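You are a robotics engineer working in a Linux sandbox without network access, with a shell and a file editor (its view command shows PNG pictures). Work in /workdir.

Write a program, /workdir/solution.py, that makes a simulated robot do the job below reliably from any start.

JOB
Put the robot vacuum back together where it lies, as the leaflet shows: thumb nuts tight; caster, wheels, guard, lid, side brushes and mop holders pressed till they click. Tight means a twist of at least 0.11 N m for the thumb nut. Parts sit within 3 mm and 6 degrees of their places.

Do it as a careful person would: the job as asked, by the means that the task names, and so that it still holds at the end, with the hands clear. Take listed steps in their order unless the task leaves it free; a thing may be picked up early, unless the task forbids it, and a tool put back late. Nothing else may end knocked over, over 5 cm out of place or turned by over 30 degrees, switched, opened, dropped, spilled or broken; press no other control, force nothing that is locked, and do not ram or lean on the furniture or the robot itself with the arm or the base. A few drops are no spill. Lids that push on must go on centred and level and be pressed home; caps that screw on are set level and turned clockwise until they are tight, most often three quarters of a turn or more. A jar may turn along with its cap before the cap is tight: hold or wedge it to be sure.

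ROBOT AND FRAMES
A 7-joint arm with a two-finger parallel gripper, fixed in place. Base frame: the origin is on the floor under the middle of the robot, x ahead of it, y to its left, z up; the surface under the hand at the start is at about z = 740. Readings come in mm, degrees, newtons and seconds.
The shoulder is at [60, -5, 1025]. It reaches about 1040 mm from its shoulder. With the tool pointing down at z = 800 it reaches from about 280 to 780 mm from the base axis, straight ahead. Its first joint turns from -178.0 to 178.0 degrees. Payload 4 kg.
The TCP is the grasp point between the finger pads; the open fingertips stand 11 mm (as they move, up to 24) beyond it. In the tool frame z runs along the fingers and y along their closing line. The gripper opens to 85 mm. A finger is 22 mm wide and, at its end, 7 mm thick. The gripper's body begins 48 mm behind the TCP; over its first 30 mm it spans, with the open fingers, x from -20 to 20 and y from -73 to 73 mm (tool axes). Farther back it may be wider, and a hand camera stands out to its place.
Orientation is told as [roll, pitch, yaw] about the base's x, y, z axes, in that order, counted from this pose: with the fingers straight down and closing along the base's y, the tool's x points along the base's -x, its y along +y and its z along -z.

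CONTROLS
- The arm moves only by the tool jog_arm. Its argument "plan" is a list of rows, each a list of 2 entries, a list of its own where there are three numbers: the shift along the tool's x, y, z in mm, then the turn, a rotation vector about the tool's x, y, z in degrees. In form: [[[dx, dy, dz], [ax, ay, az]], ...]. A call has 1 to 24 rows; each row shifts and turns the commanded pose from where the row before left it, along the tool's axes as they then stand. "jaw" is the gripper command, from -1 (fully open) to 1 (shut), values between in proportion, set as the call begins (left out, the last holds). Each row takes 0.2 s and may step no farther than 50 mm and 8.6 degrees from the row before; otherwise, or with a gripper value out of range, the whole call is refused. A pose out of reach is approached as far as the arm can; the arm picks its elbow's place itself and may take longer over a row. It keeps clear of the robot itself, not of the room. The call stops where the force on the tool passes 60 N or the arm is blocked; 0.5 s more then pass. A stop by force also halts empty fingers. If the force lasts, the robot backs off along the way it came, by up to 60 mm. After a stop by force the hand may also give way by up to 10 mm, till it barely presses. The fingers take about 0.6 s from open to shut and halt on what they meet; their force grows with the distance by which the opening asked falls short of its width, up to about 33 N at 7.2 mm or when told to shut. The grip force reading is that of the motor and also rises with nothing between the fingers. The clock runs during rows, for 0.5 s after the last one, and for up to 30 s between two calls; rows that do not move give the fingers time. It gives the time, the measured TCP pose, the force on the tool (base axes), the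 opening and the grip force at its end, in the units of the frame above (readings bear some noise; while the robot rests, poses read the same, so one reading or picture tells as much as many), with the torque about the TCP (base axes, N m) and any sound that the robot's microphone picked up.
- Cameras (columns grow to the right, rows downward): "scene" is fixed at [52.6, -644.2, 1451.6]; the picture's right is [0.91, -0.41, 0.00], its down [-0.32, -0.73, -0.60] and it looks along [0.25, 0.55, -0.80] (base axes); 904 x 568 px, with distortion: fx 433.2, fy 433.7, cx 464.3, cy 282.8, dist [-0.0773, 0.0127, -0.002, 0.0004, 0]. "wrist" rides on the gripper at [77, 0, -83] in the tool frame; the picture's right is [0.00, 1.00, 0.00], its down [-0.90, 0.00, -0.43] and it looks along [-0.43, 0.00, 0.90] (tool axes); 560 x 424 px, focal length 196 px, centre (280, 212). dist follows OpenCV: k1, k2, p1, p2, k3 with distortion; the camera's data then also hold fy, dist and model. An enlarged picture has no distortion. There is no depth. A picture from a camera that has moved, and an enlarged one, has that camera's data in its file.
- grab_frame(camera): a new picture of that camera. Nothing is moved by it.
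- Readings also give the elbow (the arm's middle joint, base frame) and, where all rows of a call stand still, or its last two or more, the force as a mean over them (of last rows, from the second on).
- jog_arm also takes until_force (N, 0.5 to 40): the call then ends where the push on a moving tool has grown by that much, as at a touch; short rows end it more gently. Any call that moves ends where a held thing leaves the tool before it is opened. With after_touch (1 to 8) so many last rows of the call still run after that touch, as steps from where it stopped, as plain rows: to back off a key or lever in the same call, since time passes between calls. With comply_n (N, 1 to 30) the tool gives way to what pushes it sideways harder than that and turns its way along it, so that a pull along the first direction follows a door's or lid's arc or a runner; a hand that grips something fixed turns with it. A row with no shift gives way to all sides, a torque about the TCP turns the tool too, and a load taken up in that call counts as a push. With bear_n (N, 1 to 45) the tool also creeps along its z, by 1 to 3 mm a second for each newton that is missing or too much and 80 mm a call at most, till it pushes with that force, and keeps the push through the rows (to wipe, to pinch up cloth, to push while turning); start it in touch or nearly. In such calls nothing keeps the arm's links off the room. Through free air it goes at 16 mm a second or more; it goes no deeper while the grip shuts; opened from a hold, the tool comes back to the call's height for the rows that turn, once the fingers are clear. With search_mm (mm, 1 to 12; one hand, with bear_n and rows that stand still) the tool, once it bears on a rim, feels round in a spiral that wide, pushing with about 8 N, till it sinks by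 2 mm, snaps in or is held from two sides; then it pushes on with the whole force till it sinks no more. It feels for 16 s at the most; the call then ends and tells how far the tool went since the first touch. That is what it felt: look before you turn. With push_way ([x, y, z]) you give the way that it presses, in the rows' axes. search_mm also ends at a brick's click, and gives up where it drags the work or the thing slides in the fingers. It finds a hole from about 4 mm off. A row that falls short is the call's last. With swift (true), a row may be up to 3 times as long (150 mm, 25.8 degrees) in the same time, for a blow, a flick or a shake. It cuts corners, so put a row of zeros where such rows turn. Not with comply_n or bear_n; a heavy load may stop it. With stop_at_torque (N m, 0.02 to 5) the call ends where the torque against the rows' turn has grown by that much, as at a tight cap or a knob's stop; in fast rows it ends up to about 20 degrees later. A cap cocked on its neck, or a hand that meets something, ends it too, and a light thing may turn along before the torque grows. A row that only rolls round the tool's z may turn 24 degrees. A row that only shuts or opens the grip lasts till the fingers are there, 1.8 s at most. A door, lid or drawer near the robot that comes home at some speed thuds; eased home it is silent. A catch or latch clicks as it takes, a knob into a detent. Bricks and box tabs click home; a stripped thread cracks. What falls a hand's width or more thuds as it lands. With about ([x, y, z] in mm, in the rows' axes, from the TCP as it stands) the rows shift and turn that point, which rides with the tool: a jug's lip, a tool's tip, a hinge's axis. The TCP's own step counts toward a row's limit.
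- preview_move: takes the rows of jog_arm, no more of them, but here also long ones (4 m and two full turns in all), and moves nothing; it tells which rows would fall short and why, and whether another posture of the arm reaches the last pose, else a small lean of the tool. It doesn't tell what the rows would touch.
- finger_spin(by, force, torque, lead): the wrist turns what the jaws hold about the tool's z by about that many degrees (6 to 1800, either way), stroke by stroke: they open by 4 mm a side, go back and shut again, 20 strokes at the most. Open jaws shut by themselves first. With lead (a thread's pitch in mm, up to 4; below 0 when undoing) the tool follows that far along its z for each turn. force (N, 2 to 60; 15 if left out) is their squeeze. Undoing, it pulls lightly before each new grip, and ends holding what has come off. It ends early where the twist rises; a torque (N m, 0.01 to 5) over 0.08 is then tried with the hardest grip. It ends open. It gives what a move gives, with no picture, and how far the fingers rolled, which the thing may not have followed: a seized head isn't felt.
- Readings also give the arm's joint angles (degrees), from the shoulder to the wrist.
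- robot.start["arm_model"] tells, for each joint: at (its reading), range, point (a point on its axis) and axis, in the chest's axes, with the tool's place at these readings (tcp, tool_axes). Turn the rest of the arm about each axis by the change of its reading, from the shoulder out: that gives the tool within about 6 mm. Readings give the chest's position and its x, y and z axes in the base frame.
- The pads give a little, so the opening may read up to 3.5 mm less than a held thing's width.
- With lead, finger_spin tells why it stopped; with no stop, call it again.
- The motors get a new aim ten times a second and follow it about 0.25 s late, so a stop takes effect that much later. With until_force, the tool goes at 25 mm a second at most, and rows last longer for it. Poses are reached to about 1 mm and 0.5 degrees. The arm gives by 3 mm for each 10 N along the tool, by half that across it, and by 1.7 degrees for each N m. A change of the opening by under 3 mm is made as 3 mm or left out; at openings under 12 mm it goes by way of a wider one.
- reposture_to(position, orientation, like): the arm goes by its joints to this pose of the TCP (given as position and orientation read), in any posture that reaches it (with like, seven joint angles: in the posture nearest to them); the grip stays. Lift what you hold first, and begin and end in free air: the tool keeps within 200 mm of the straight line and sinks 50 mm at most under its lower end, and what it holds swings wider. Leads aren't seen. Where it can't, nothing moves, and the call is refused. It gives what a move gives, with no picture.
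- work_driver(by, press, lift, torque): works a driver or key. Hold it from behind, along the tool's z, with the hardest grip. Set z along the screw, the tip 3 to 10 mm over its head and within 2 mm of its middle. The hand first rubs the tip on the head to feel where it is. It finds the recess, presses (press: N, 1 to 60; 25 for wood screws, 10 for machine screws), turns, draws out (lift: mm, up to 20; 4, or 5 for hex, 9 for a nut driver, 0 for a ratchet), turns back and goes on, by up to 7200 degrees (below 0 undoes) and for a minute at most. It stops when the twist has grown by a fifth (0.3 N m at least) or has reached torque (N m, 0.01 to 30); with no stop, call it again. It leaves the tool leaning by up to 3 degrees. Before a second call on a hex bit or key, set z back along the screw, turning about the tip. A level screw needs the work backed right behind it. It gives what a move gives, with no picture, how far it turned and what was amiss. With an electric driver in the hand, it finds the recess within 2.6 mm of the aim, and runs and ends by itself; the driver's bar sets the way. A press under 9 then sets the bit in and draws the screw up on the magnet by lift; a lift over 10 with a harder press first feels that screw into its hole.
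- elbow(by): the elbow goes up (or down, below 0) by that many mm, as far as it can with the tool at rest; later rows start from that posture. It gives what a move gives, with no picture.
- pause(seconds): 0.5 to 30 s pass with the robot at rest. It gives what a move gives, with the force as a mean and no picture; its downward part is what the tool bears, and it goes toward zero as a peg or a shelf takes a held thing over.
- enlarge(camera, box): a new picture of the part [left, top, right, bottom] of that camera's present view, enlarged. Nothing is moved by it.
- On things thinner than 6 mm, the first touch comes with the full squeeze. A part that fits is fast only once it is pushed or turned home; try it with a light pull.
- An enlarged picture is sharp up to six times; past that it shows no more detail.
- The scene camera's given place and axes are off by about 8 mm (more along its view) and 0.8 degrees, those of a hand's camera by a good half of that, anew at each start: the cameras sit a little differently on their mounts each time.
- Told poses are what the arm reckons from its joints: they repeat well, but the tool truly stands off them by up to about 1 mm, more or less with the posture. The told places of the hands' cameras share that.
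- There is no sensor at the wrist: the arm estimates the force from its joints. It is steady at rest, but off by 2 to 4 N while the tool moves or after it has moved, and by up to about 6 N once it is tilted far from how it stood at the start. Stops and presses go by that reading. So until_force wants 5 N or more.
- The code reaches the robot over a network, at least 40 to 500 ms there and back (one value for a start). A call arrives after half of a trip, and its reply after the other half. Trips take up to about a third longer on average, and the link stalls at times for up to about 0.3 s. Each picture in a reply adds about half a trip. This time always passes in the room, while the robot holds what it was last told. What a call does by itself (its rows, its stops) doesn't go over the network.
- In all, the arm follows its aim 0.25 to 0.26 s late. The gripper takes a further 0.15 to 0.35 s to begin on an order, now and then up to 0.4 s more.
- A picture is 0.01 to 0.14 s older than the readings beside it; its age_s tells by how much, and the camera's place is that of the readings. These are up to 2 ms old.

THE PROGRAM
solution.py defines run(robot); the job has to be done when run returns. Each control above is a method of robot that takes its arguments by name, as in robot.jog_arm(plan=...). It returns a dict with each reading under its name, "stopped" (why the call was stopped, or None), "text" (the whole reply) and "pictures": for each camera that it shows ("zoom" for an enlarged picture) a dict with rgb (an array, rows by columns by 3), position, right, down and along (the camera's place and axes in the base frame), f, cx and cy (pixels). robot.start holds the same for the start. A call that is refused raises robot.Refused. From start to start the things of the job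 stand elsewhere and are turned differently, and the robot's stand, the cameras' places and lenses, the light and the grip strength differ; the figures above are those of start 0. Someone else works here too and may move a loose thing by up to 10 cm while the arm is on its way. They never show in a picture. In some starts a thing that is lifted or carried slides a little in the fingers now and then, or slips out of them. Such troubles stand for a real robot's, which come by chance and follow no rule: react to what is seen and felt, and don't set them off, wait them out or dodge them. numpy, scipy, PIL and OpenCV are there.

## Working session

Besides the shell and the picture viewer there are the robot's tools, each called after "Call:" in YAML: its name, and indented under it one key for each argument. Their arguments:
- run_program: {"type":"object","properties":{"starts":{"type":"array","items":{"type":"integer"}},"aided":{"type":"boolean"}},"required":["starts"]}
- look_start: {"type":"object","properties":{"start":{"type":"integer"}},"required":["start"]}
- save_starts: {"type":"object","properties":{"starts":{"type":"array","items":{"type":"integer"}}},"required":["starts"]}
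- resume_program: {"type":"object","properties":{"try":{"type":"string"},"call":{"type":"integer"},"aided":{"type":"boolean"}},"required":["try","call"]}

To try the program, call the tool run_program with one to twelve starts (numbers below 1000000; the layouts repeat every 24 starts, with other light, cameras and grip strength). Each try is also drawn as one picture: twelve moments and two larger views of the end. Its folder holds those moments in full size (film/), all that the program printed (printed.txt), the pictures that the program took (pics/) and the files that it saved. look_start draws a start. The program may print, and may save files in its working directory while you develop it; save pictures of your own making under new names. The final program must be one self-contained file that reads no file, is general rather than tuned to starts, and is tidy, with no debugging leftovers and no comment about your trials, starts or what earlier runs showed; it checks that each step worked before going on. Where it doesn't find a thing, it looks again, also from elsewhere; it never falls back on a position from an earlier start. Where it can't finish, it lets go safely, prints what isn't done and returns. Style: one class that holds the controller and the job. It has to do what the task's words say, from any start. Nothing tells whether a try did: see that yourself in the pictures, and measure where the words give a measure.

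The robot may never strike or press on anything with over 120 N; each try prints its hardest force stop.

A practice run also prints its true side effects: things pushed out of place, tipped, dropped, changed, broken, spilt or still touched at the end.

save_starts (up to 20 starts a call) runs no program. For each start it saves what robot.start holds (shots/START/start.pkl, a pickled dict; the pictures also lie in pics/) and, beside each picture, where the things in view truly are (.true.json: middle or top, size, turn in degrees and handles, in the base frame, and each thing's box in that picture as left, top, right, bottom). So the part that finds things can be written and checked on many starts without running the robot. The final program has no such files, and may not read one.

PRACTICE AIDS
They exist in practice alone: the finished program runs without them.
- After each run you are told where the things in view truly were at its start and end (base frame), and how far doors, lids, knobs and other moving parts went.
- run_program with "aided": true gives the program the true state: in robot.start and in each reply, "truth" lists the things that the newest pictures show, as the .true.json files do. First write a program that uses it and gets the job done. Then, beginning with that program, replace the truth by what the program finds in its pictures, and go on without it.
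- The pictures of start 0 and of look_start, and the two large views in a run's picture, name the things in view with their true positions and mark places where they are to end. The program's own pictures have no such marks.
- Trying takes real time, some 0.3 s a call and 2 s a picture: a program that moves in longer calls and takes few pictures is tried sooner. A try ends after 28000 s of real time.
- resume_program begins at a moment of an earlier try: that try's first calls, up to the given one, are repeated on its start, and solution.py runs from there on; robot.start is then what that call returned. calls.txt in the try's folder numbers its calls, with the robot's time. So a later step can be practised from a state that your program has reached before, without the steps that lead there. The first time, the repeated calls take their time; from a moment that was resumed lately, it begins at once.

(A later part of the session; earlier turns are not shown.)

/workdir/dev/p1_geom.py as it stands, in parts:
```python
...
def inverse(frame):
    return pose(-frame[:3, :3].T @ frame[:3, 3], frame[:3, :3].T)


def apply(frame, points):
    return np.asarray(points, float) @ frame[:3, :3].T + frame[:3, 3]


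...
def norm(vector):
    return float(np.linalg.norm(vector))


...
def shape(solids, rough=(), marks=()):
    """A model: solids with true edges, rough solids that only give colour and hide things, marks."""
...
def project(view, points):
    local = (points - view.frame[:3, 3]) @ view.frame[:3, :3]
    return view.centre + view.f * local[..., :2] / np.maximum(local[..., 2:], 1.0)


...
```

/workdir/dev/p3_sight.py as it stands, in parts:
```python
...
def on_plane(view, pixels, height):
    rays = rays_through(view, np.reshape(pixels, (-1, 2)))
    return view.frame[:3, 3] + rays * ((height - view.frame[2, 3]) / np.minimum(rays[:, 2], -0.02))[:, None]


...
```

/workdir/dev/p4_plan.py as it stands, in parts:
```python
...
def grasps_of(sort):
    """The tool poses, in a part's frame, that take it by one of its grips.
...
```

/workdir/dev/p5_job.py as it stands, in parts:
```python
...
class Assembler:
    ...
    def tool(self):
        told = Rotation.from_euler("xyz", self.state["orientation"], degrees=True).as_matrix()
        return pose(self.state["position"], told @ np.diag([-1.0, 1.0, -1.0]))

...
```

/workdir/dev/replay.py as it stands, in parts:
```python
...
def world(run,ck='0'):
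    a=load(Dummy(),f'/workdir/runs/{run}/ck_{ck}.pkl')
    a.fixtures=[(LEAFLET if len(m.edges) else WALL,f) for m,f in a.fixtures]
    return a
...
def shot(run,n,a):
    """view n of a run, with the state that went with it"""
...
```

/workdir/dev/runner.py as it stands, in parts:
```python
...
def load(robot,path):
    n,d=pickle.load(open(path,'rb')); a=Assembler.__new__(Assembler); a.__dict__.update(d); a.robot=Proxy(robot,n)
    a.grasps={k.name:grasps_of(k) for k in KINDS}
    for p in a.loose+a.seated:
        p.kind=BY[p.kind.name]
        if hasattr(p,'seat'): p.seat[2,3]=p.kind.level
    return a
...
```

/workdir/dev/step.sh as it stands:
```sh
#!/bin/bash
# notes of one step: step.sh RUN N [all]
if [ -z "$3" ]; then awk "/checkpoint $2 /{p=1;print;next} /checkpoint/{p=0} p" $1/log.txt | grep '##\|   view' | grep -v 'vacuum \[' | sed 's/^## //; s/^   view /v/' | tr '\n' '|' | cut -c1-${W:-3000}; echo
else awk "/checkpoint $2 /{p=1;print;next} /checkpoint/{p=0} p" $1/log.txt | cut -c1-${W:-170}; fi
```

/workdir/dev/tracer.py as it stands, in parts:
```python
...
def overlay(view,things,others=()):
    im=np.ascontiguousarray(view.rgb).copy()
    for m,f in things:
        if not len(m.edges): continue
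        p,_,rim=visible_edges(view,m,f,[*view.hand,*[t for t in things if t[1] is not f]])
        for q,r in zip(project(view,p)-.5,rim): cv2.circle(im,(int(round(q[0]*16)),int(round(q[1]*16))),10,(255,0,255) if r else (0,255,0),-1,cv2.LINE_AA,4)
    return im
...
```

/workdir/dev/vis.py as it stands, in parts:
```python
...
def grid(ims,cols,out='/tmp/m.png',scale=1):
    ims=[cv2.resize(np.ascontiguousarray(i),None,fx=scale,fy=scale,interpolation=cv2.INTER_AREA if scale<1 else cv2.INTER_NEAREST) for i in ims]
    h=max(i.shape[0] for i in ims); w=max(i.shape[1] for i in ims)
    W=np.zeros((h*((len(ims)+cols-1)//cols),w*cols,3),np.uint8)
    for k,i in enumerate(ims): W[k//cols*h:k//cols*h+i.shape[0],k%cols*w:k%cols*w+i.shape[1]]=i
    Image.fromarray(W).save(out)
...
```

View /workdir/start0/pics/000_scene.png

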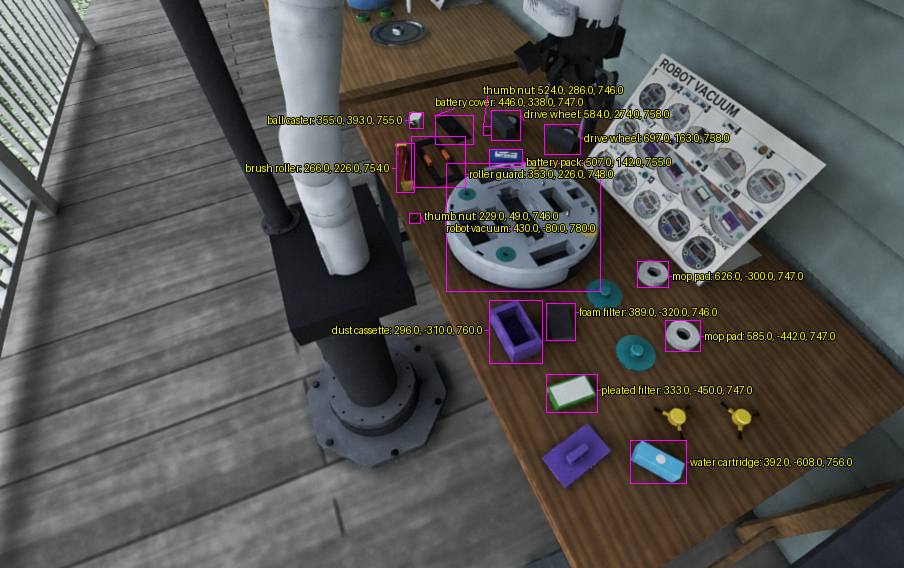

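```bash
cd /workdir; cat dev/mont.py; cat dev/vis.py; for r in 014_start1 014_start4 014_start6 014_start7 014_start17 014_start21 013_start0; do echo == $r; W=1500 bash dev/step.sh runs/$r 4; W=1500 bash dev/step.sh runs/$r 5; done 2>&1 | cut -c1-1300
```

```text
import sys,glob
from PIL import Image,ImageDraw
def mont(files,cols,out,scale=1.0,rot=0,label=True):
    ims=[Image.open(f).convert('RGB').rotate(rot,expand=True) for f in files]
    w,h=int(ims[0].width*scale),int(ims[0].height*scale)
    W=Image.new('RGB',(w*cols,h*((len(ims)+cols-1)//cols)))
    for i,(im,f) in enumerate(zip(ims,files)):
        k=min(w/im.width,h/im.height); im=im.resize((int(im.width*k),int(im.height*k)),Image.LANCZOS)
        if label: ImageDraw.Draw(im).text((3,3),f.split('/')[-1][:-4],fill=(255,255,0))
        W.paste(im,((i%cols)*w,(i//cols)*h))
    W.save(out)
if __name__=='__main__':
    mont(sys.argv[4:],int(sys.argv[1]),'/tmp/m.png',float(sys.argv[2]),int(sys.argv[3]))
import sys,pickle,glob; sys.path.insert(0,'/workdir/dev')
from p3_sight import *
from PIL import Image
PAL=np.array([(150,100,50),(30,30,30),(230,230,230),(255,0,0),(255,255,0),(0,200,0),(0,150,150),(100,200,255),(0,0,255),(160,0,255),(0,0,0),(255,128,128),(90,90,90)],np.uint8)
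def grid(ims,cols,out='/tmp/m.png',scale=1):
    ims=[cv2.resize(np.ascontiguousarray(i),None,fx=scale,fy=scale,interpolation=cv2.INTER_AREA if scale<1 else cv2.INTER_NEAREST) for i in ims]
    h=max(i.shape[0] for i in ims); w=max(i.shape[1] for i in ims)
    W=np.zeros((h*((len(ims)+cols-1)//cols),w*cols,3),np.uint8)
    for k,i in enumerate(ims): W[k//cols*h:k//cols*h+i.shape[0],k%cols*w:k%cols*w+i.shape[1]]=i
    Image.fromarray(W).save(out)
def data(s): return pickle.load(open(f'/workdir/runs/009_start{s}/data.pkl','rb'))
def overlay(view,things,scale=1,others=()):
    im=cv2.resize(view.rgb,None,fx=scale,fy=scale,interpolation=cv2.INTER_CUBIC)
    for m,f in things:
        if not len(m.edges): continue
        p,_,rim=visible_edges(view,m,f,others)
        for q,r in zip(project(view,p)*scale-.5,rim): cv2.circle(im,(int(round(q[0]*16)),int(round(q[1]*16))),12,(255,0,255) if r else (0,255,0),-1,cv2.LINE_AA,4)
    return im
import json,os
def pic(f):
    j=json.load(open(f[:-4]+'.json')); j=j.get('camera_data',j)
    j['rgb']=np.array(Image.open(f).convert('RGB')); return j
def zooms(run): return [pic(f) for f in sorted(glob.glob(f'/workdir/runs/{run}/pics/*_zoom.png'))]
== 014_start1
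#### checkpoint 4 call 265|v62|located thumb nut [481.01 464.45 740.12] 1.00 1.90|v63|move thumb nut final True tilt 0 skew 0|v64|approach [0.32 0.16 -0.00 0.00 0.00 -0.00] 0.75|gripped thumb nut 22.50 22.70 33.60 -0.78|hold [-1.52 0.02 4.06 -0.01 1.31 0.00] 0.86|v65|hold [-0.23 -0.09 -0.02 -0.01 -0.01 0.00] 0.92|v66|v67|hold [-0.10 -0.12 -0.01 -0.01 0.01 0.00] 0.95|v68|v69|lowered 9.50 10 -0.50|spun 6.81 900.00 None|spun 6.11 900.00 None|spun 5.79 543.00 the twist at the wrist rose to the torque asked for|pushed -0.01 False|

#### checkpoint 5 call 293|v70|located thumb nut [865.13 363.99 740.12] 1.00 1.74|v71|move thumb nut final False tilt 30 skew 0|v72|approach [0.02 -0.52 -0.00 0.00 0.00 0.00] 0.97|gripped thumb nut 22.50 22.70 33.40 -0.34|hold [0.90 -0.03 1.25 0.00 -1.16 -0.00] 0.80|v73|hold [0.12 -0.02 0.01 0.00 -0.00 0.00] 0.90|v74|set down -0.62|v75|located thumb nut [619.42 279.26 740.12] 1.00 1.89|v76|move thumb nut final True tilt 0 skew 0|v77|approach [0.47 -0.17 -0.00 -0.00 0.00 0.00] 0.73|gripped thumb nut 22.50 22.70 29.10 0.02|hold [-0.39 -0.06 -0.02 -0.00 0.02 -0.00] 0.62|v78|hold [-0.11 -0.05 -0.02 -0.00 0.00 0.00] 0.70|v79|v80|hold [-3.20 0.10 2.80 0.01 -18.21 -0.00] 0.87|v81|v82|lowered 10.82 10 -0.50|spun 18.81 223.00 the grip shut on nothing|pushed 6.02 False|BAD SEAT thumb nut False 6.02|

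== 014_start4
#### checkpoint 4 call 263|v58|located thumb nut [672.08 555.94 739.72] 1.00 1.93|v59|move thumb nut final False tilt 30 skew 0|v60|approach [0.16 0.02 -0.00 -0.00 0.00 0.00] 0.94|gripped thumb nut 22.50 22.80 34.90 -0.10|hold [-6.34 -0.25 7.44 -0.04 -6.94 -0.00] 0.74|v61|hold [-0.01 -0.13 0.00 -0.01 -0.00 -0.00] 0.75|v62|set down -4.88|v63|located thumb nut [660.24 -221.51 739.72] 1.00 1.98|v64|move thumb nut final True tilt 0 skew 0|v65|approach [0.48 -0.34 -0.00 0.00 0.00 -0.00] 0.74|gripped thumb nut 22.50 22.40 35.00 -0.48|hold [0.87 -0.29 -0.64 -0.04 7.47 -0.00] 0.59|v66|hold [-0.06 -0.16 -0.01 -0.00 -0.01 0.00] 0.48|v67|v68|hold [-3.07 -0.30 -0.32 -0.03 -17.68 0.00] 0.68|v69|v70|lowered 15.30 10 2.00|hold [-2.86 -0.02 4.74 0.01 -6.61 -0.00] 0.68|v71|hold [-0.19 0.03 -0.01 0.00 0.00 0.00] 0.62|v72|v73|hold [-0.05 -0.00 -0.00 0.00 -0.00 0.00] 0.58|v74|v75|lowered 10.89 10 -0.50|spun 9.04 200.00 the grip shut on nothing|pushed -1.83 False|BAD SEAT thumb nut False -1.83|

#### checkpoint 5 call 322|v76|located thumb nut [695.78 442.09 739.72] 1.00 1.94|v77|move thumb nut final False tilt 15 skew 0|v78|approach [0.11 -0.16 -0.00 -0.00 0.00 0.00] 0.88|gripped thumb nut 22.50 22.80 29.90 0.38|hold [-2.75 -0.25 1.52 -0.04 -6.56 0.00] 0.58|v79|hold [-0.07 -0.24 0.00 -0.01 -0.00 -0.00] 0.68|v80|set down -1.79|v81|located thumb nut [662.02 -222.29 739.72] 1.00 1.88|v82|move thumb nut final True tilt 0 skew 0|v83|approach [0.51 -0.23 -0.00 0.00 0.00 -0.00] 0.78|gripped thumb nut 22.50 22.80 29.90 -1.08|hold [-0.46 -0.02 -0.04 0.00 0.03 0.00] 0.43|v84|hold [-0.28 -0.09 -0.02 -0.00 0.01 0.00] 0.43|v85|v86|hold [-0.05 0.07 -0.01 0.00 -0.01 -0.00] 0.60|v87|v88|lowered 10.18 10 0.14|spun 8.39 900.00 None|spun 5.49 900.00 None|spun 5.48 373.00 the twist at the wrist rose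 to the torque asked for|pushed 0.21 False|

== 014_start6
#### checkpoint 4 call 262|v61|located thumb nut [575.70 380.72 739.81] 1.00 1.97|v62|move thumb nut final True tilt 0 skew 0|v63|approach [0.20 0.37 0.00 0.00 -0.00 -0.00] 0.80|gripped thumb nut 22.50 22.50 32.10 0.03|hold [0.34 0.08 6.47 0.02 -0.37 0.00] 0.45|v64|hold [-5.93 0.16 -1.53 0.01 -17.82 -0.00] 0.76|v65|v66|hold [-0.15 0.15 -0.01 0.00 -0.01 0.00] 0.71|v67|v68|lowered 12.10 10 -0.50|hold [-0.04 0.07 -0.00 0.00 -0.01 0.00] 0.71|v69|hold [0.01 0.09 0.00 0.00 0.00 0.00] 0.68|v70|v71|hold [0.01 0.09 0.00 0.00 0.00 0.00] 0.69|v72|v73|lowered 12.39 10 -0.50|hold [0.02 0.08 0.00 0.00 0.00 0.00] 0.68|v74|hold [0.00 0.07 0.00 0.00 0.00 0.00] 0.68|v75|v76|hold [0.01 0.02 0.00 0.00 -0.00 0.00] 0.72|v77|v78|lowered 12.15 10 -0.50|hold [0.00 0.01 0.00 -0.00 0.00 -0.00] 0.70|v79|TROUBLE thumb nut it does not go into its seat|hold [-0.04 -0.05 0.00 -0.00 -0.01 -0.00] 0.71|v80|set down 0.00|v81|located thumb nut [562.65 282.49 739.81] 1.00 1.98|v82|move thumb nut final True tilt 0 skew 0|v83|approach [0.05 0.19 0.00 0.00 -0.00 0.00] 0.80|gripped thumb nut 22.50 22.50 31.40 -0.28|hold [0.27 0.16 6.34 0.03 -0.47 0.00] 0.53|v84|hold [-2.04 0.11 -0.10 0.03 -7.15 -0.00] 0.52|v85|v86|hold [-4.84 0.06 -1.03 0.01 -18.47 -0.00] 0.66|v87|v88|lowered 9.65 10 -0.50|spun 8.24 220.00 the grip shut 

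#### checkpoint 5 call 339|v89|located thumb nut [354.32 398.00 739.81] 1.00 1.98|v90|move thumb nut final True tilt 0 skew 0|v91|approach [-0.07 0.39 -0.00 -0.00 -0.00 -0.00] 0.72|gripped thumb nut 22.50 22.80 32.10 -0.17|hold [-2.18 0.33 -1.16 0.06 -6.00 -0.00] 0.69|v92|hold [-0.17 0.17 -0.01 0.00 -0.00 0.00] 0.75|v93|v94|hold [-2.72 0.01 2.42 0.00 -18.14 -0.00] 0.84|v95|v96|TROUBLE thumb nut it has turned too far in the fingers|hold [0.13 0.12 0.02 0.00 -0.01 0.00] 0.66|v97|set down 1.79|v98|located thumb nut [542.60 423.61 739.81] 1.00 1.98|v99|move thumb nut final True tilt 0 skew 0|v100|approach [0.09 0.34 0.00 -0.00 -0.00 -0.00] 0.76|gripped thumb nut 22.50 22.80 32.10 0.03|hold [-0.51 0.03 -0.79 0.01 0.63 -0.00] 0.51|v101|hold [-1.75 0.29 -0.77 0.05 -6.76 -0.00] 0.64|v102|v103|hold [-0.08 0.22 -0.00 0.01 -0.01 0.00] 0.66|v104|v105|lowered 15.97 10 1.45|hold [-0.03 0.07 0.00 0.00 -0.02 0.00] 0.63|v106|hold [-0.01 -0.01 0.01 -0.00 -0.02 -0.00] 0.63|v107|v108|hold [-2.60 0.00 2.52 0.01 -18.81 -0.00] 0.80|v109|v110|TROUBLE thumb nut it has turned too far in the fingers|hold [-0.66 -0.06 0.01 -0.01 -8.25 -0.00] 0.81|v111|set down 2.35|v112|located thumb nut [542.74 422.97 739.81] 1.00 1.96|v113|move thumb nut final True tilt 0 skew 0|v114|approach [0.18 0.33 -0.00 0.00 0.00 0.

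== 014_start7
#### checkpoint 4 call 277|v65|located thumb nut [307.14 751.14 739.91] 1.00 1.96|v66|move thumb nut final False tilt 15 skew 0|v67|approach [0.56 0.12 0.00 -0.00 -0.00 -0.00] 0.73|gripped thumb nut 22.50 22.80 28.70 0.56|hold [-2.83 0.06 1.25 -0.01 -5.39 0.00] 0.80|v68|hold [-0.14 0.04 -0.01 0.00 0.01 0.00] 0.84|v69|set down -1.80|v70|located thumb nut [623.07 -301.55 739.91] 1.00 1.92|v71|move thumb nut final True tilt 0 skew 0|v72|approach [-0.14 -0.73 -0.00 -0.00 0.00 0.00] 0.75|gripped thumb nut 22.50 22.80 34.30 -0.47|hold [-2.44 0.04 -1.33 0.02 -5.95 -0.00] 0.80|v73|hold [-0.06 0.05 -0.00 0.00 -0.00 0.00] 0.70|v74|v75|hold [-0.02 0.01 -0.00 -0.00 -0.01 -0.00] 0.78|v76|v77|lowered 15.41 10 1.67|hold [-0.01 -0.01 0.00 -0.00 -0.00 -0.00] 0.74|v78|hold [0.01 -0.00 0.00 -0.00 -0.01 -0.00] 0.77|v79|v80|hold [0.00 -0.00 0.00 -0.00 -0.01 -0.00] 0.77|v81|v82|lowered 15.58 10 1.67|hold [-0.03 0.00 0.00 -0.00 -0.01 -0.00] 0.69|v83|hold [-2.70 0.13 4.40 0.03 -6.40 -0.00] 0.83|v84|v85|hold [-0.32 -0.05 -0.02 -0.00 0.01 -0.00] 0.78|v86|v87|lowered 11.35 10 -0.50|spun 13.25 341.00 the grip shut on nothing|pushed -1.86 False|BAD SEAT thumb nut False -1.86|

#### checkpoint 5 call 346|v88|located thumb nut [422.90 772.51 739.91] 1.00 1.87|v89|move thumb nut final False tilt 30 skew 0|v90|approach [0.54 0.29 0.00 -0.00 0.00 0.00] 0.94|gripped thumb nut 22.50 22.40 34.20 0.08|hold [-0.36 0.11 -0.03 0.01 0.02 0.00] 0.92|v91|hold [-0.22 0.13 -0.02 0.00 0.00 0.00] 0.88|v92|set down -0.28|v93|located thumb nut [401.19 -319.83 739.91] 1.00 1.93|v94|move thumb nut final True tilt 0 skew 0|v95|approach [-0.40 -0.54 0.00 -0.00 0.00 0.00] 0.74|gripped thumb nut 22.50 22.80 30.40 -0.27|hold [-2.40 0.08 -1.26 0.01 -6.20 -0.00] 0.68|v96|hold [-0.06 0.04 -0.00 0.00 0.00 0.00] 0.73|v97|v98|hold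 [-0.03 0.00 0.00 -0.00 -0.00 -0.00] 0.65|v99|v100|lowered 15.15 10 1.44|hold [-0.85 -0.01 0.07 -0.00 -6.47 -0.00] 0.76|v101|hold [-1.69 -0.13 2.33 -0.02 -7.24 0.00] 0.85|v102|v103|hold [0.72 0.14 -0.56 0.01 7.98 0.00] 0.75|v104|v105|lowered 13.25 10 0.11|hold [-1.28 0.08 2.40 0.01 0.59 0.00] 0.85|v106|hold [-1.29 -0.02 2.00 0.01 0.63 0.00] 0.92|v107|v108|hold [-0.07 -0.03 -0.01 0.00 0.01 0.00] 0.94|v109|v110|lowered 8.35 10 -0.50|spun 15.47 573.00 the grip shut on nothing|pushed 5.88 False|BAD SEAT thumb nut False 5.88|

== 014_start17
#### checkpoint 4 call 272|v65|located thumb nut [648.29 368.46 740.12] 1.00 1.99|v66|move thumb nut final True tilt 0 skew 0|v67|approach [0.12 0.38 -0.00 0.00 0.00 -0.00] 0.80|gripped thumb nut 22.50 22.80 29.80 -0.18|hold [-0.96 0.42 0.40 0.05 -7.43 -0.00] 0.75|v68|hold [0.13 0.11 0.01 0.01 0.00 0.00] 0.76|v69|v70|hold [-0.01 0.04 -0.00 0.00 0.01 0.00] 0.69|v71|v72|lowered 9.82 10 0.08|spun 11.56 930.00 None|spun 17.11 399.00 the grip shut on nothing|pushed 2.51 False|BAD SEAT thumb nut False 2.51|

#### checkpoint 5 call 299|v73|located thumb nut [434.46 488.94 740.12] 1.00 1.98|v74|move thumb nut final True tilt 0 skew 0|v75|approach [0.39 0.17 -0.00 0.00 0.00 -0.00] 0.87|gripped thumb nut 22.50 22.40 34.50 -0.28|hold [1.27 -0.00 0.03 0.01 6.99 0.00] 0.59|v76|hold [-0.14 0.02 -0.01 0.00 0.02 -0.00] 0.77|v77|v78|hold [-0.02 0.03 -0.00 -0.00 0.01 0.00] 0.67|v79|v80|lowered 9.84 10 0.49|spun 11.40 910.00 None|spun 11.23 900.00 None|spun 15.75 234.00 the grip shut on nothing|pushed 0.60 False|BAD SEAT thumb nut False 0.60|

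== 014_start21
#### checkpoint 4 call 229|v52|located thumb nut [778.49 -139.35 739.72] 1.00 1.95|v53|move thumb nut final False tilt 15 skew 0|v54|approach [0.11 -0.06 -0.00 0.00 0.00 0.00] 0.78|gripped thumb nut 22.50 22.40 35.50 -0.32|hold [-2.45 0.25 1.88 0.03 -6.40 -0.00] 0.63|v55|hold [-2.90 0.11 4.59 0.01 0.86 0.00] 0.73|v56|set down -5.12|v57|located thumb nut [683.73 140.52 739.72] 1.00 1.92|v58|move thumb nut final True tilt 0 skew 0|v59|approach [0.42 0.39 -0.00 0.00 -0.00 0.00] 0.78|gripped thumb nut 22.50 22.80 29.80 -0.58|hold [-1.99 0.55 -0.63 0.08 -6.87 -0.00] 0.67|v60|hold [-1.18 0.11 2.08 0.03 0.86 0.00] 0.79|v61|v62|hold [-0.08 0.01 -0.01 0.01 0.01 0.00] 0.74|v63|v64|lowered 13.20 10 -0.50|hold [-0.02 0.01 -0.00 0.01 0.01 0.00] 0.74|v65|hold [-0.00 0.00 -0.00 0.01 0.01 0.00] 0.74|v66|v67|hold [0.02 0.00 -0.00 0.01 0.01 0.00] 0.74|v68|v69|lowered 13.84 10 -0.50|hold [-0.04 -0.02 -0.01 0.00 0.01 0.00] 0.74|v70|hold [0.03 -0.02 -0.00 0.00 0.01 0.00] 0.74|v71|v72|hold [0.02 0.02 -0.00 0.01 0.00 0.00] 0.74|v73|v74|lowered 12.53 10 -0.50|hold [-0.03 0.00 -0.00 0.00 -0.01 0.00] 0.76|v75|TROUBLE thumb nut it does not go into its seat|hold [-0.03 0.01 -0.00 0.00 -0.01 0.00] 0.74|v76|set down -0.71|v77|located thumb nut [642.84 -259.44 739.72] 1.00 1.98|v78|move thumb nut final True ti

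#### checkpoint 5 call 324|v85|located thumb nut [778.73 9.30 739.72] 1.00 1.94|v86|move thumb nut final True tilt 0 skew 0|v87|approach [0.58 0.16 -0.00 -0.00 -0.00 -0.00] 0.81|gripped thumb nut 22.50 22.80 29.30 -0.18|hold [-2.26 0.47 -0.87 0.06 -6.39 -0.00] 0.63|v88|hold [-1.17 0.13 1.84 0.03 0.65 0.00] 0.77|v89|v90|hold [-0.09 0.05 -0.01 0.00 0.01 0.00] 0.73|v91|v92|lowered 13.60 10 -0.50|hold [0.16 -0.03 0.02 0.00 -0.03 0.00] 0.64|v93|hold [-2.17 0.01 2.18 -0.00 -6.52 0.00] 0.70|v94|v95|hold [-0.03 0.00 -0.01 -0.00 0.27 0.00] 0.77|v96|v97|lowered 10.02 10 -0.50|spun 18.11 249.00 the grip shut on nothing|pushed 6.29 False|BAD SEAT thumb nut False 6.29|

== 013_start0
#### checkpoint 4 call 311|v78|located thumb nut [524.06 286.34 739.92] 1.00 1.92|v79|move thumb nut final True tilt 0 skew 0|v80|approach [0.02 0.03 0.00 0.00 0.00 0.00] 0.71|gripped thumb nut 22 22.80 27.30 -0.20|hold [-0.33 0.36 -0.03 0.02 -0.10 -0.00] 0.45|v81|hold [-0.01 0.08 0.03 0.00 -0.00 -0.00] 0.70|v82|v83|hold [0.95 -0.13 0.25 0.00 -0.09 0.00] 0.53|v84|v85|lowered 10.68 0.50|spun 9.47 ['chest axes: [[1.0, 0.0, 0.0], [0.0, 1.0, 0.0], [0.0, 0.0, 1.0]]', 'fingers rolled: 940.0', 'strokes: 6']|spun 7.18 ['chest axes: [[1.0, 0.0, 0.0], [0.0, 1.0, 0.0], [0.0, 0.0, 1.0]]', 'fingers rolled: 890.0', 'strokes: 6']|spun 6.68 ['fingers rolled: 336.0', 'strokes: 4', 'stopped: the twist at the wrist rose to the torque asked for']|pushed 0.42 False|

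#### checkpoint 5 call 340|v86|forget battery cover 0.56 0.12|v87|forget battery cover 0.36 0.29|v88|v89|v90|v91|v92|v93|v94|forget roller guard 0.36 0.50|v95|v96|v97|forget foam filter -0.69 0.12|forget ball caster -0.19 0.25|v98|v99|v100|forget foam filter 0.38 0.31|v101|v102|v103|v104|v105|v106|v107|forget foam filter -0.58 0.09|forget ball caster -0.26 0.31|v108|forget foam filter -0.08 0.36|v109|v110|v111|v112|v113|v114|v115|v116|FAILED it is not to be seen|
```

```bash
cd /workdir/dev; cat > nutshots.py <<'E'
from replay import *
import glob,re
def held_views(run,name):
    out=[]
    for f in sorted(glob.glob(f'/workdir/runs/{run}/v*.pkl')):
        d=pickle.load(open(f,'rb'))
        if d['held'] and d['held'][0]==name: out.append((int(os.path.basename(f)[1:4]),d))
    return out
if __name__=='__main__':
    ims=[]
    for run,ns in (('014_start17',(68,69,71)),('014_start1',(65,66,78)),('014_start4',(66,84,85)),('014_start6',(64,65,92))):
        a=world(run)
        for n in ns:
            v=shot(run,n,a); ims.append(cv2.resize(v.rgb,(480,363)))
            print(run,n,v.rgb.shape,v.f)
    grid(ims,3)
E
python3 nutshots.py
```

```text
014_start17 68 (424, 560, 3) 943.2
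014_start17 69 (424, 560, 3) 943.2
014_start17 71 (424, 560, 3) 943.2
014_start1 65 (424, 560, 3) 877.0
014_start1 66 (424, 560, 3) 912.1
014_start1 78 (424, 560, 3) 883.0
014_start4 66 (424, 560, 3) 873.7
014_start4 84 (424, 560, 3) 870.1
014_start4 85 (424, 560, 3) 870.1
014_start6 64 (424, 560, 3) 988.1
014_start6 65 (424, 560, 3) 1034.2
014_start6 92 (424, 560, 3) 988.1
```

View /tmp/m.png

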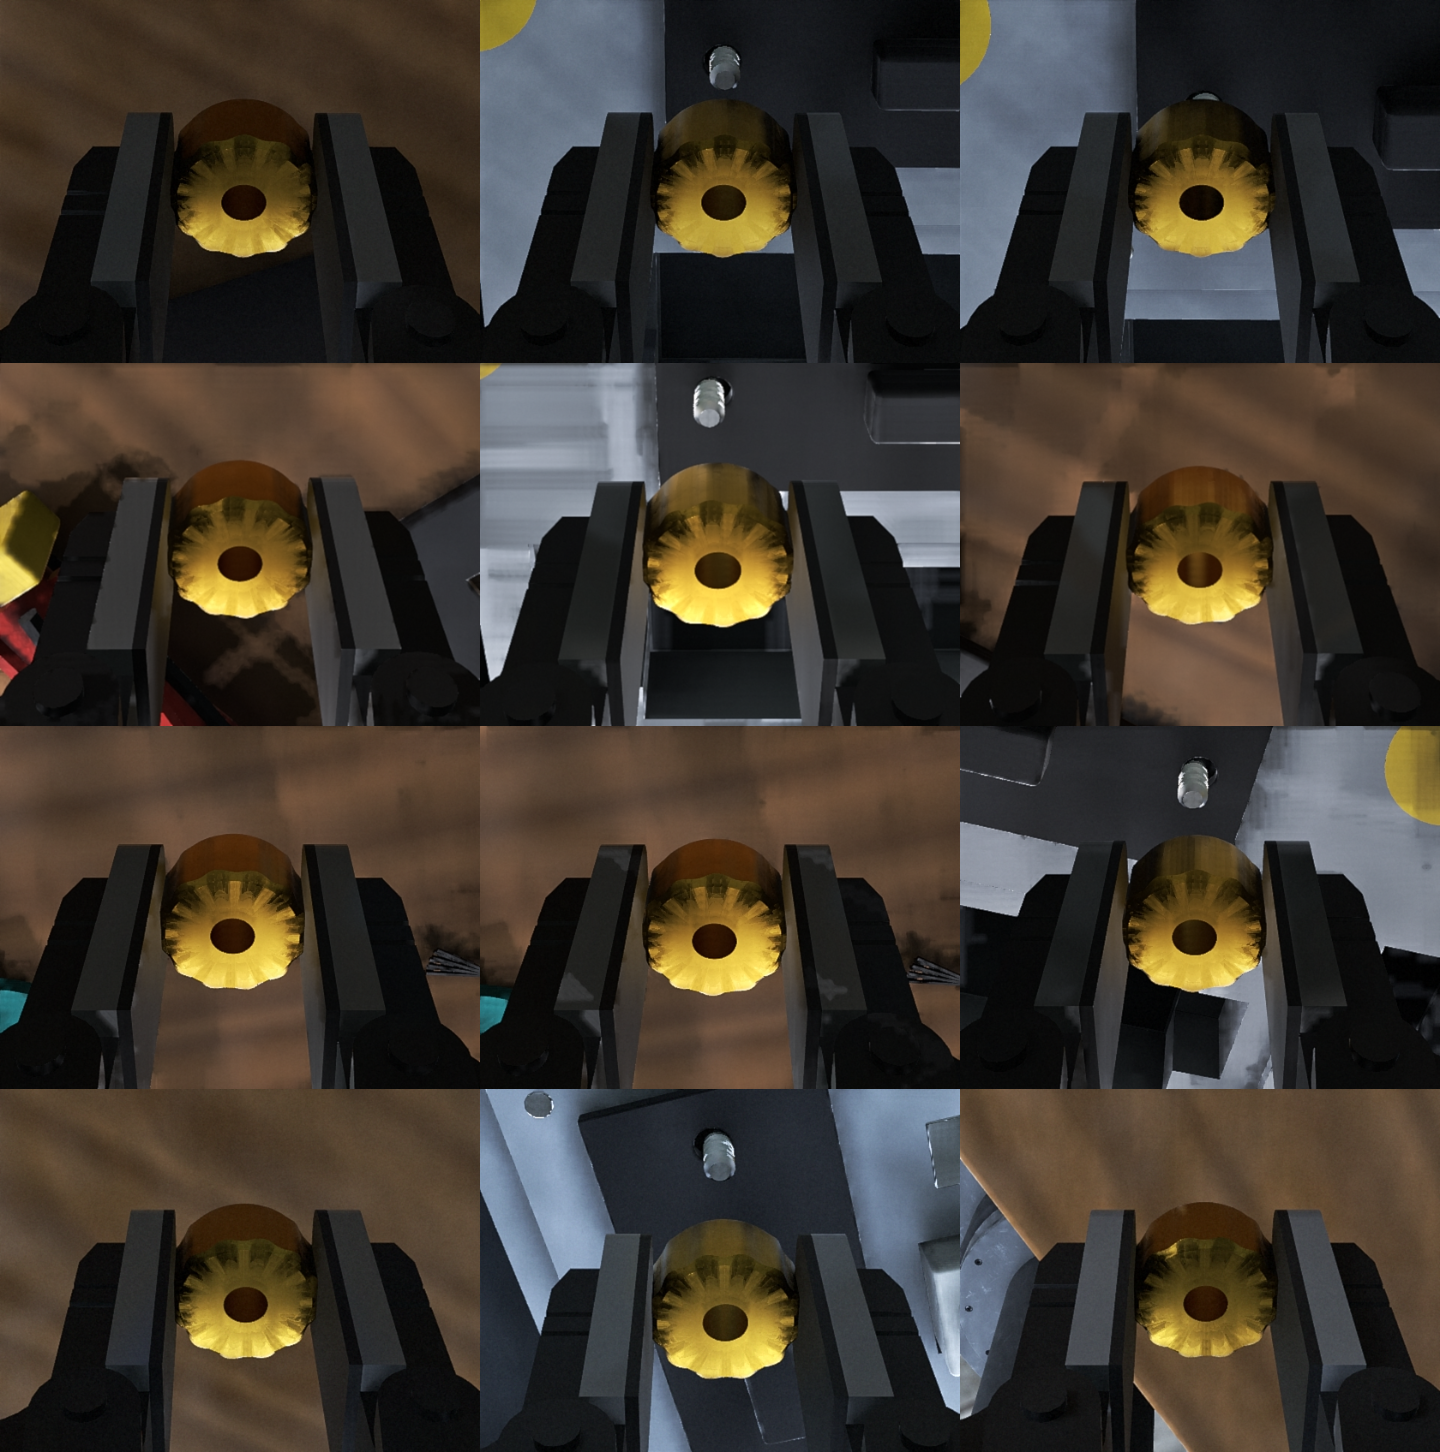

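```bash
cd /workdir/dev; cat > nutfit.py <<'E'
from nutshots import *
nut=BY['thumb nut']; g0=[g for g in grasps_of(nut) if g.tilt==0][0]
print(inverse(g0.local))
ims=[]
for run,ns in (('014_start17',(69,)),('014_start1',(66,)),('014_start4',(85,)),('014_start6',(65,))):
    a=world(run)
    for n in ns:
        v=shot(run,n,a); f=v.tool@inverse(g0.local)
        m=shape([rod(22.3,12.1,0,MIXED,hole=6.5)])
        im=overlay(v,[(m,f)],3,v.hand); c=(project(v,apply(f,(0,0,6)))*3).astype(int)
        ims.append(im[c[1]-330:c[1]+330,c[0]-330:c[0]+330])
grid(ims,2)
E
python3 nutfit.py
```

```text
[[ 0.   -1.    0.    0.  ]
 [-1.   -0.    0.    0.  ]
 [ 0.    0.   -1.   25.96]
 [ 0.    0.    0.    1.  ]]
```

View /tmp/m.png

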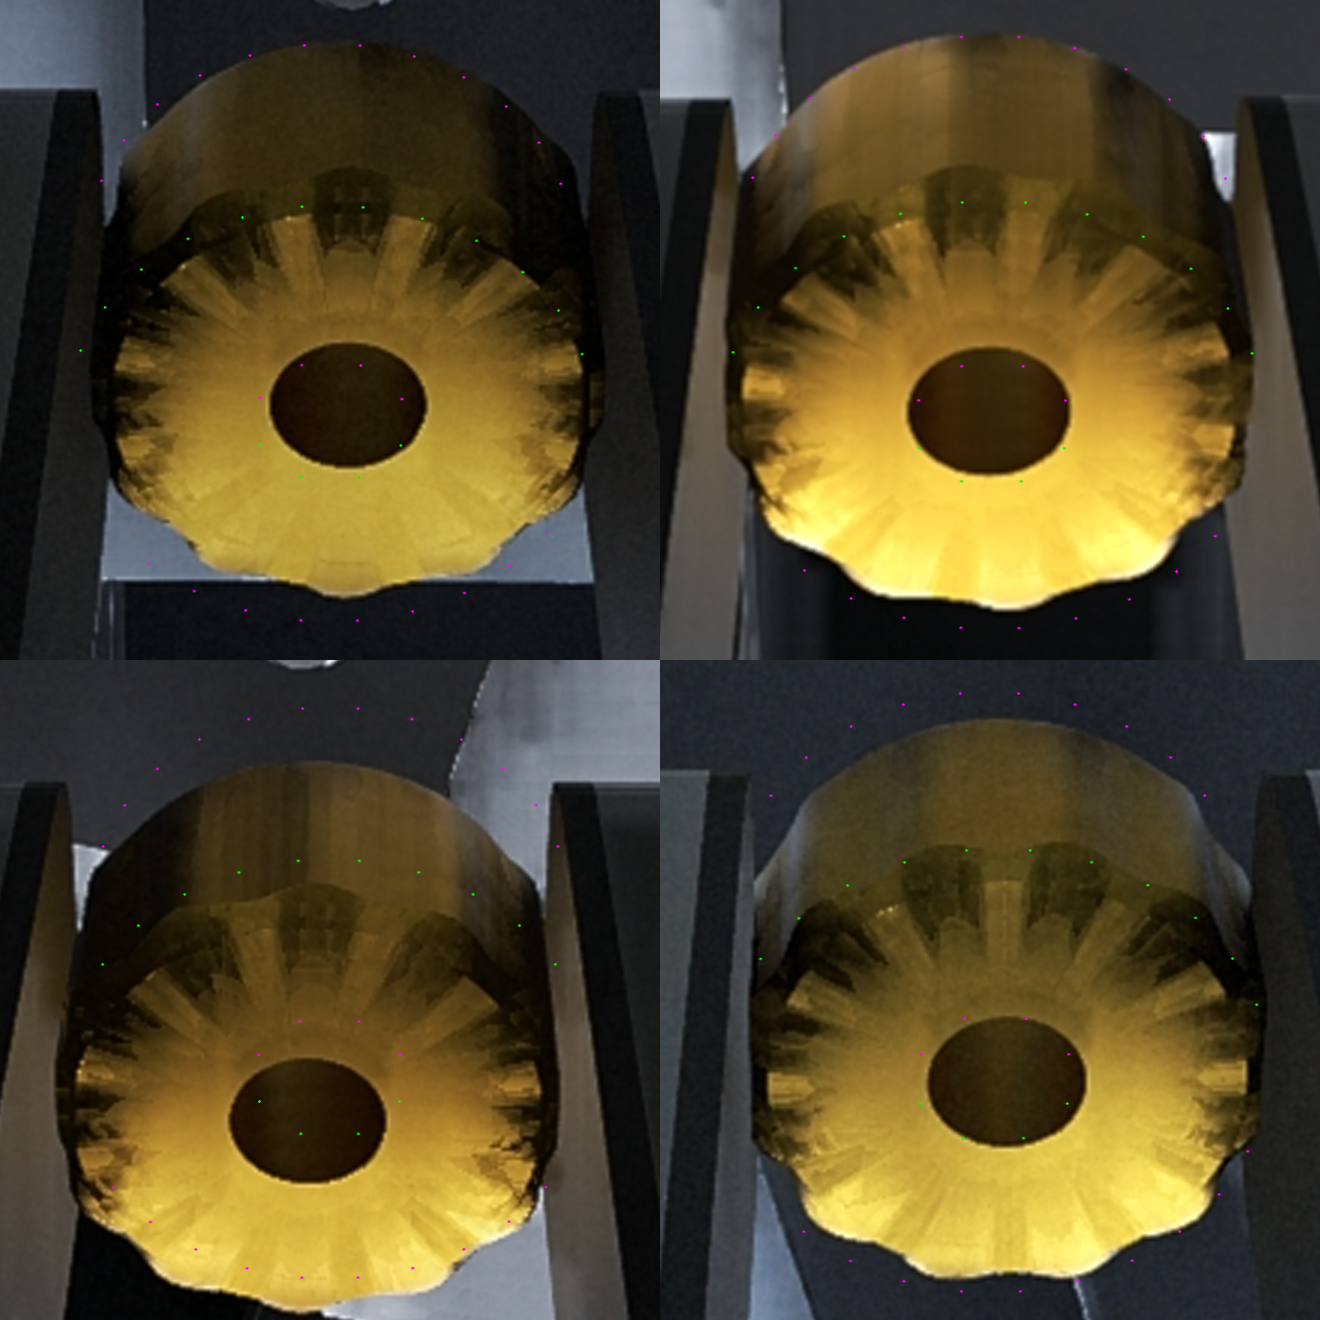

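```bash
cd /workdir/dev; cat refit.py | head -60; cat > nutfit2.py <<'E'
from nutshots import *
nut=BY['thumb nut']
ims=[]
for run,ns in (('014_start17',(66,67)),('014_start1',(71,72)),('014_start4',(59,60)),('014_start6',(62,63)),('014_start7',(66,67)),('014_start21',(53,54))):
    a=world(run)
    for n in ns:
        v=shot(run,n,a); c0=on_plane(v,np.array([280,212.]),740)[0]
        p=min((p for p in a.loose if p.kind is nut),key=lambda p:norm(p.frame[:3,3]-c0)); f=p.frame
        k=5 if n==ns[0] else 3
        im=overlay(v,[(nut.model,f)],k,v.hand); c=(project(v,apply(f,(0,0,6)))*k).astype(int)
        ims.append(im[c[1]-190:c[1]+190,c[0]-190:c[0]+190])
grid(ims,4)
E
python3 nutfit2.py
```

```text
import sys,re,json; sys.path.insert(0,'/workdir/dev')
from replay import *
import p1_geom as G
run='013_start0'; R=f'/workdir/runs/{run}/'; a=world(run,'20'); mp=json.load(open(R+'map.json'))
L=open(R+'log.txt').read().splitlines()
def pos(l): return np.array(re.search(r'\[(.*?)\]',l).group(1).split(),float)
def episodes(name):
    for i,l in enumerate(L):
        if l.startswith('## gripped '+name):
            j=max(k for k in range(i) if L[k].startswith('## located'))
            vs=[int(x.split()[1]) for x in L[j:i+6] if x.startswith('   view')]
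            yield pos(L[j]),float(L[j].split()[-2]),vs,pos(L[i-1]),float(l.split()[-3])
def P(**k): return k
M={
'side brush':(P(d=26,h=15.2,c=2.,al=10,aw=6,ah=3,af=1,ar=18,b=.8),lambda p:shape([rod(p.d,p.h-p.c,0,YELLOW),*arm_of_brush((p.al,p.aw,p.ah),p.af,YELLOW,p.ar,p.b)],[rod(p.d-2*p.c,p.c,p.h-p.c,YELLOW)],[paint(float(p.d-2*p.c),p.h)])),
'thumb nut':(P(d=22,h=12,i=6.4),lambda p:shape([rod(p.d,p.h,0,YELLOW,hole=p.i)])),
'roller guard':(P(l=186,w=74,h=4,il=138,iw=39,tl=36,tw=9,th=12,ty=24.5,b=1.6),lambda p:shape([box((p.l,p.w,p.h),0,DARK,hole=(p.il,p.iw))]+[box((p.tl,p.tw,p.th),p.h,MIXED,(0,s*p.ty),bevel=p.b) for s in(1,-1)])),
'drive wheel':(P(l=88,w=36,h=30,b=1.6,d=58.6,t=18,c=33,hd=37.3,ht=20.4),lambda p:shape([box((p.l,p.w,p.h),0,DARK,bevel=p.b),rod(p.d,p.t,p.c-p.t/2,DARK,axis=ALONG_Y),rod(p.hd,p.ht,p.c-p.ht/2,LIGHT,axis=ALONG_Y)])),
'mop pad':(P(d=58.4,h=13.5,i=25.4,b=.8),lambda p:shape([rod(p.d,p.h,0,LIGHT,bevel=p.b,hole=p.i)])),
'cassette lid':(P(l=98,w=56,h=3,hl=40,hw=12,hh=12,b=1.5,f=4),lambda p:shape([box((p.l,p.w,p.h),p.f,PURPLE),box((p.hl,p.hw,p.hh),p.h+p.f,PURPLE,bevel=p.b)],[box((74,42,4),0,PURPLE)])),
'battery cover':(P(l=126,w=49.6,h=3.5,hl=40,hw=12,hh=11.7,b=1.6,hx=51,hd=7.6),lambda p:shape([box((p.l,p.w,p.h),0,DARK),box((p.hl,p.hw,p.hh),p.h,DARK,bevel=p.b)],marks=[paint(float(p.hd),p.h,(s*p.hx,0)) for s in(1,-1)])),
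'mop holder':(P(d=72.4,h=3.3,k=24,kh=12.2,b=1.2),lambda p:shape([rod(p.d,p.h,0,TEAL),rod(p.k,p.kh,p.h,TEAL,bevel=p.b)])),
'brush roller':(P(e=12,w=28,h=22,x=76,b=1.2,f=0.),lambda p:shape([box((p.e,p.w,p.h),p.f,YELLOW,(s*p.x,0),bevel=p.b) for s in(1,-1)],[rod(25,138,14-69,RED,axis=ALONG_X)])),
}
tiles=[]; spread0=G.spread
for n in sys.argv[1:]:
    n=[k for k in M if k.endswith(n)][0]; par,mk=M[n]; views=[]; Fs=[]; G.spread=spread0
    for p0,up,vs,gp,w in episodes(n):
        V=[view_of(a,pic(R+mp['%03d'%v]),w if k==2 else 85) for k,v in enumerate(vs)]
        c=on_plane(V[0],np.array([280.,212]),a.table+8)[0]-8*UP
        F=recognise(V[0],sketch(V[0],c,1.2,[]),BY[n].colour,c,[]).frame
        views+=V; Fs+=[F,F,shifted(F,V[2].tool[:3,3]-gp)]
    G.spread=lambda L:(np.arange(24)+.5)/24*2-1
    names=list(par); k=len(names); x=np.r_[list(par.values()),np.zeros(6*len(views))]; xi=x.copy()
    def setup(x): return mk(Record(**dict(zip(names,x)))),[nudged(F,x[k+6*i:][:6]) for i,F in enumerate(Fs)]
    def allpts(v,m,F):
        rows=moved_edges(F,m.edges); core,tangent,first,second,bevel=np.split(rows,[3,6,9,12],axis=1)
        sight=unit(v.frame[:3,3]-core); facing=np.c_[(first*sight).sum(1),(second*sight).sum(1)]; limb=~first.any(1); rim=limb|(facing.min(1)<.08)
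        across=unit(np.cross(tangent,sight)); across*=np.where(limb,1,np.sign((across*(first+second)).sum(1)))[:,None]
        return core+bevel*np.where(rim[:,None],across,unit(first+second))
    for reach in (2.5,2,1.2,.8,.6):
        m,F=setup(x); S=[]
        for v,f_ in zip(views,F):
            p,t,rim=visible_edges(v,m,f_,v.hand); A=allpts(v,m,f_); idx=np.array([np.argmin(((A-q)**2).sum(1)) for q in p]); mm=match_edges(v,p,t,reach); mm.weight*=np.where(rim,1,.6); S.append((idx,mm))
        def f(x):
            m,F=setup(x); return np.concatenate([edge_misses(v,mm,allpts(v,m,f_)[i]) for v,f_,(i,mm) in zip(views,F,S)])
        W=np.concatenate([mm.weight for i,mm in S]); pr=np.r_[np.ones(k)*.3,np.tile([1,1,100,100,100,1],len(views))]
        r0=f(x); J=np.array([f(x+d)-r0 for d in np.eye(len(x))*1e-3]).T/1e-3; dx=np.zeros(len(x))
        for it in range(6):
            w=W/(1+((r0+J@dx)/(reach/3))**2)**2
            dx=-np.linalg.solve(J.T*w@J+np.diag(pr),J.T*w@r0+pr*(x-xi))
        x=x+dx
    m,F=setup(x); fx=f(x); G.spread=spread0; m2=mk(Record(**dict(zip(names,x))))
    print(n,{a:round(float(b),2) for a,b in zip(names,x)},'res',np.median(np.abs(fx)[W>.3]).round(3),[round(fit([v],m2,f_,(1,1,1,.5,.5,1),(),(.8,.5))[1],2) for v,f_ in zip(views,F)])
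    for v,f_ in list(zip(views,F))[1:3]:
      im=((v.rgb/255)**.7*255).astype('uint8')
      for q in project(v,visible_edges(v,m,f_,v.hand)[0]): cv2.circle(im,tuple(((q-.5)*16).astype(int)),12,(255,0,255),-1,shift=4)
      tiles.append(im[:,68:492])
grid(tiles,4)
```

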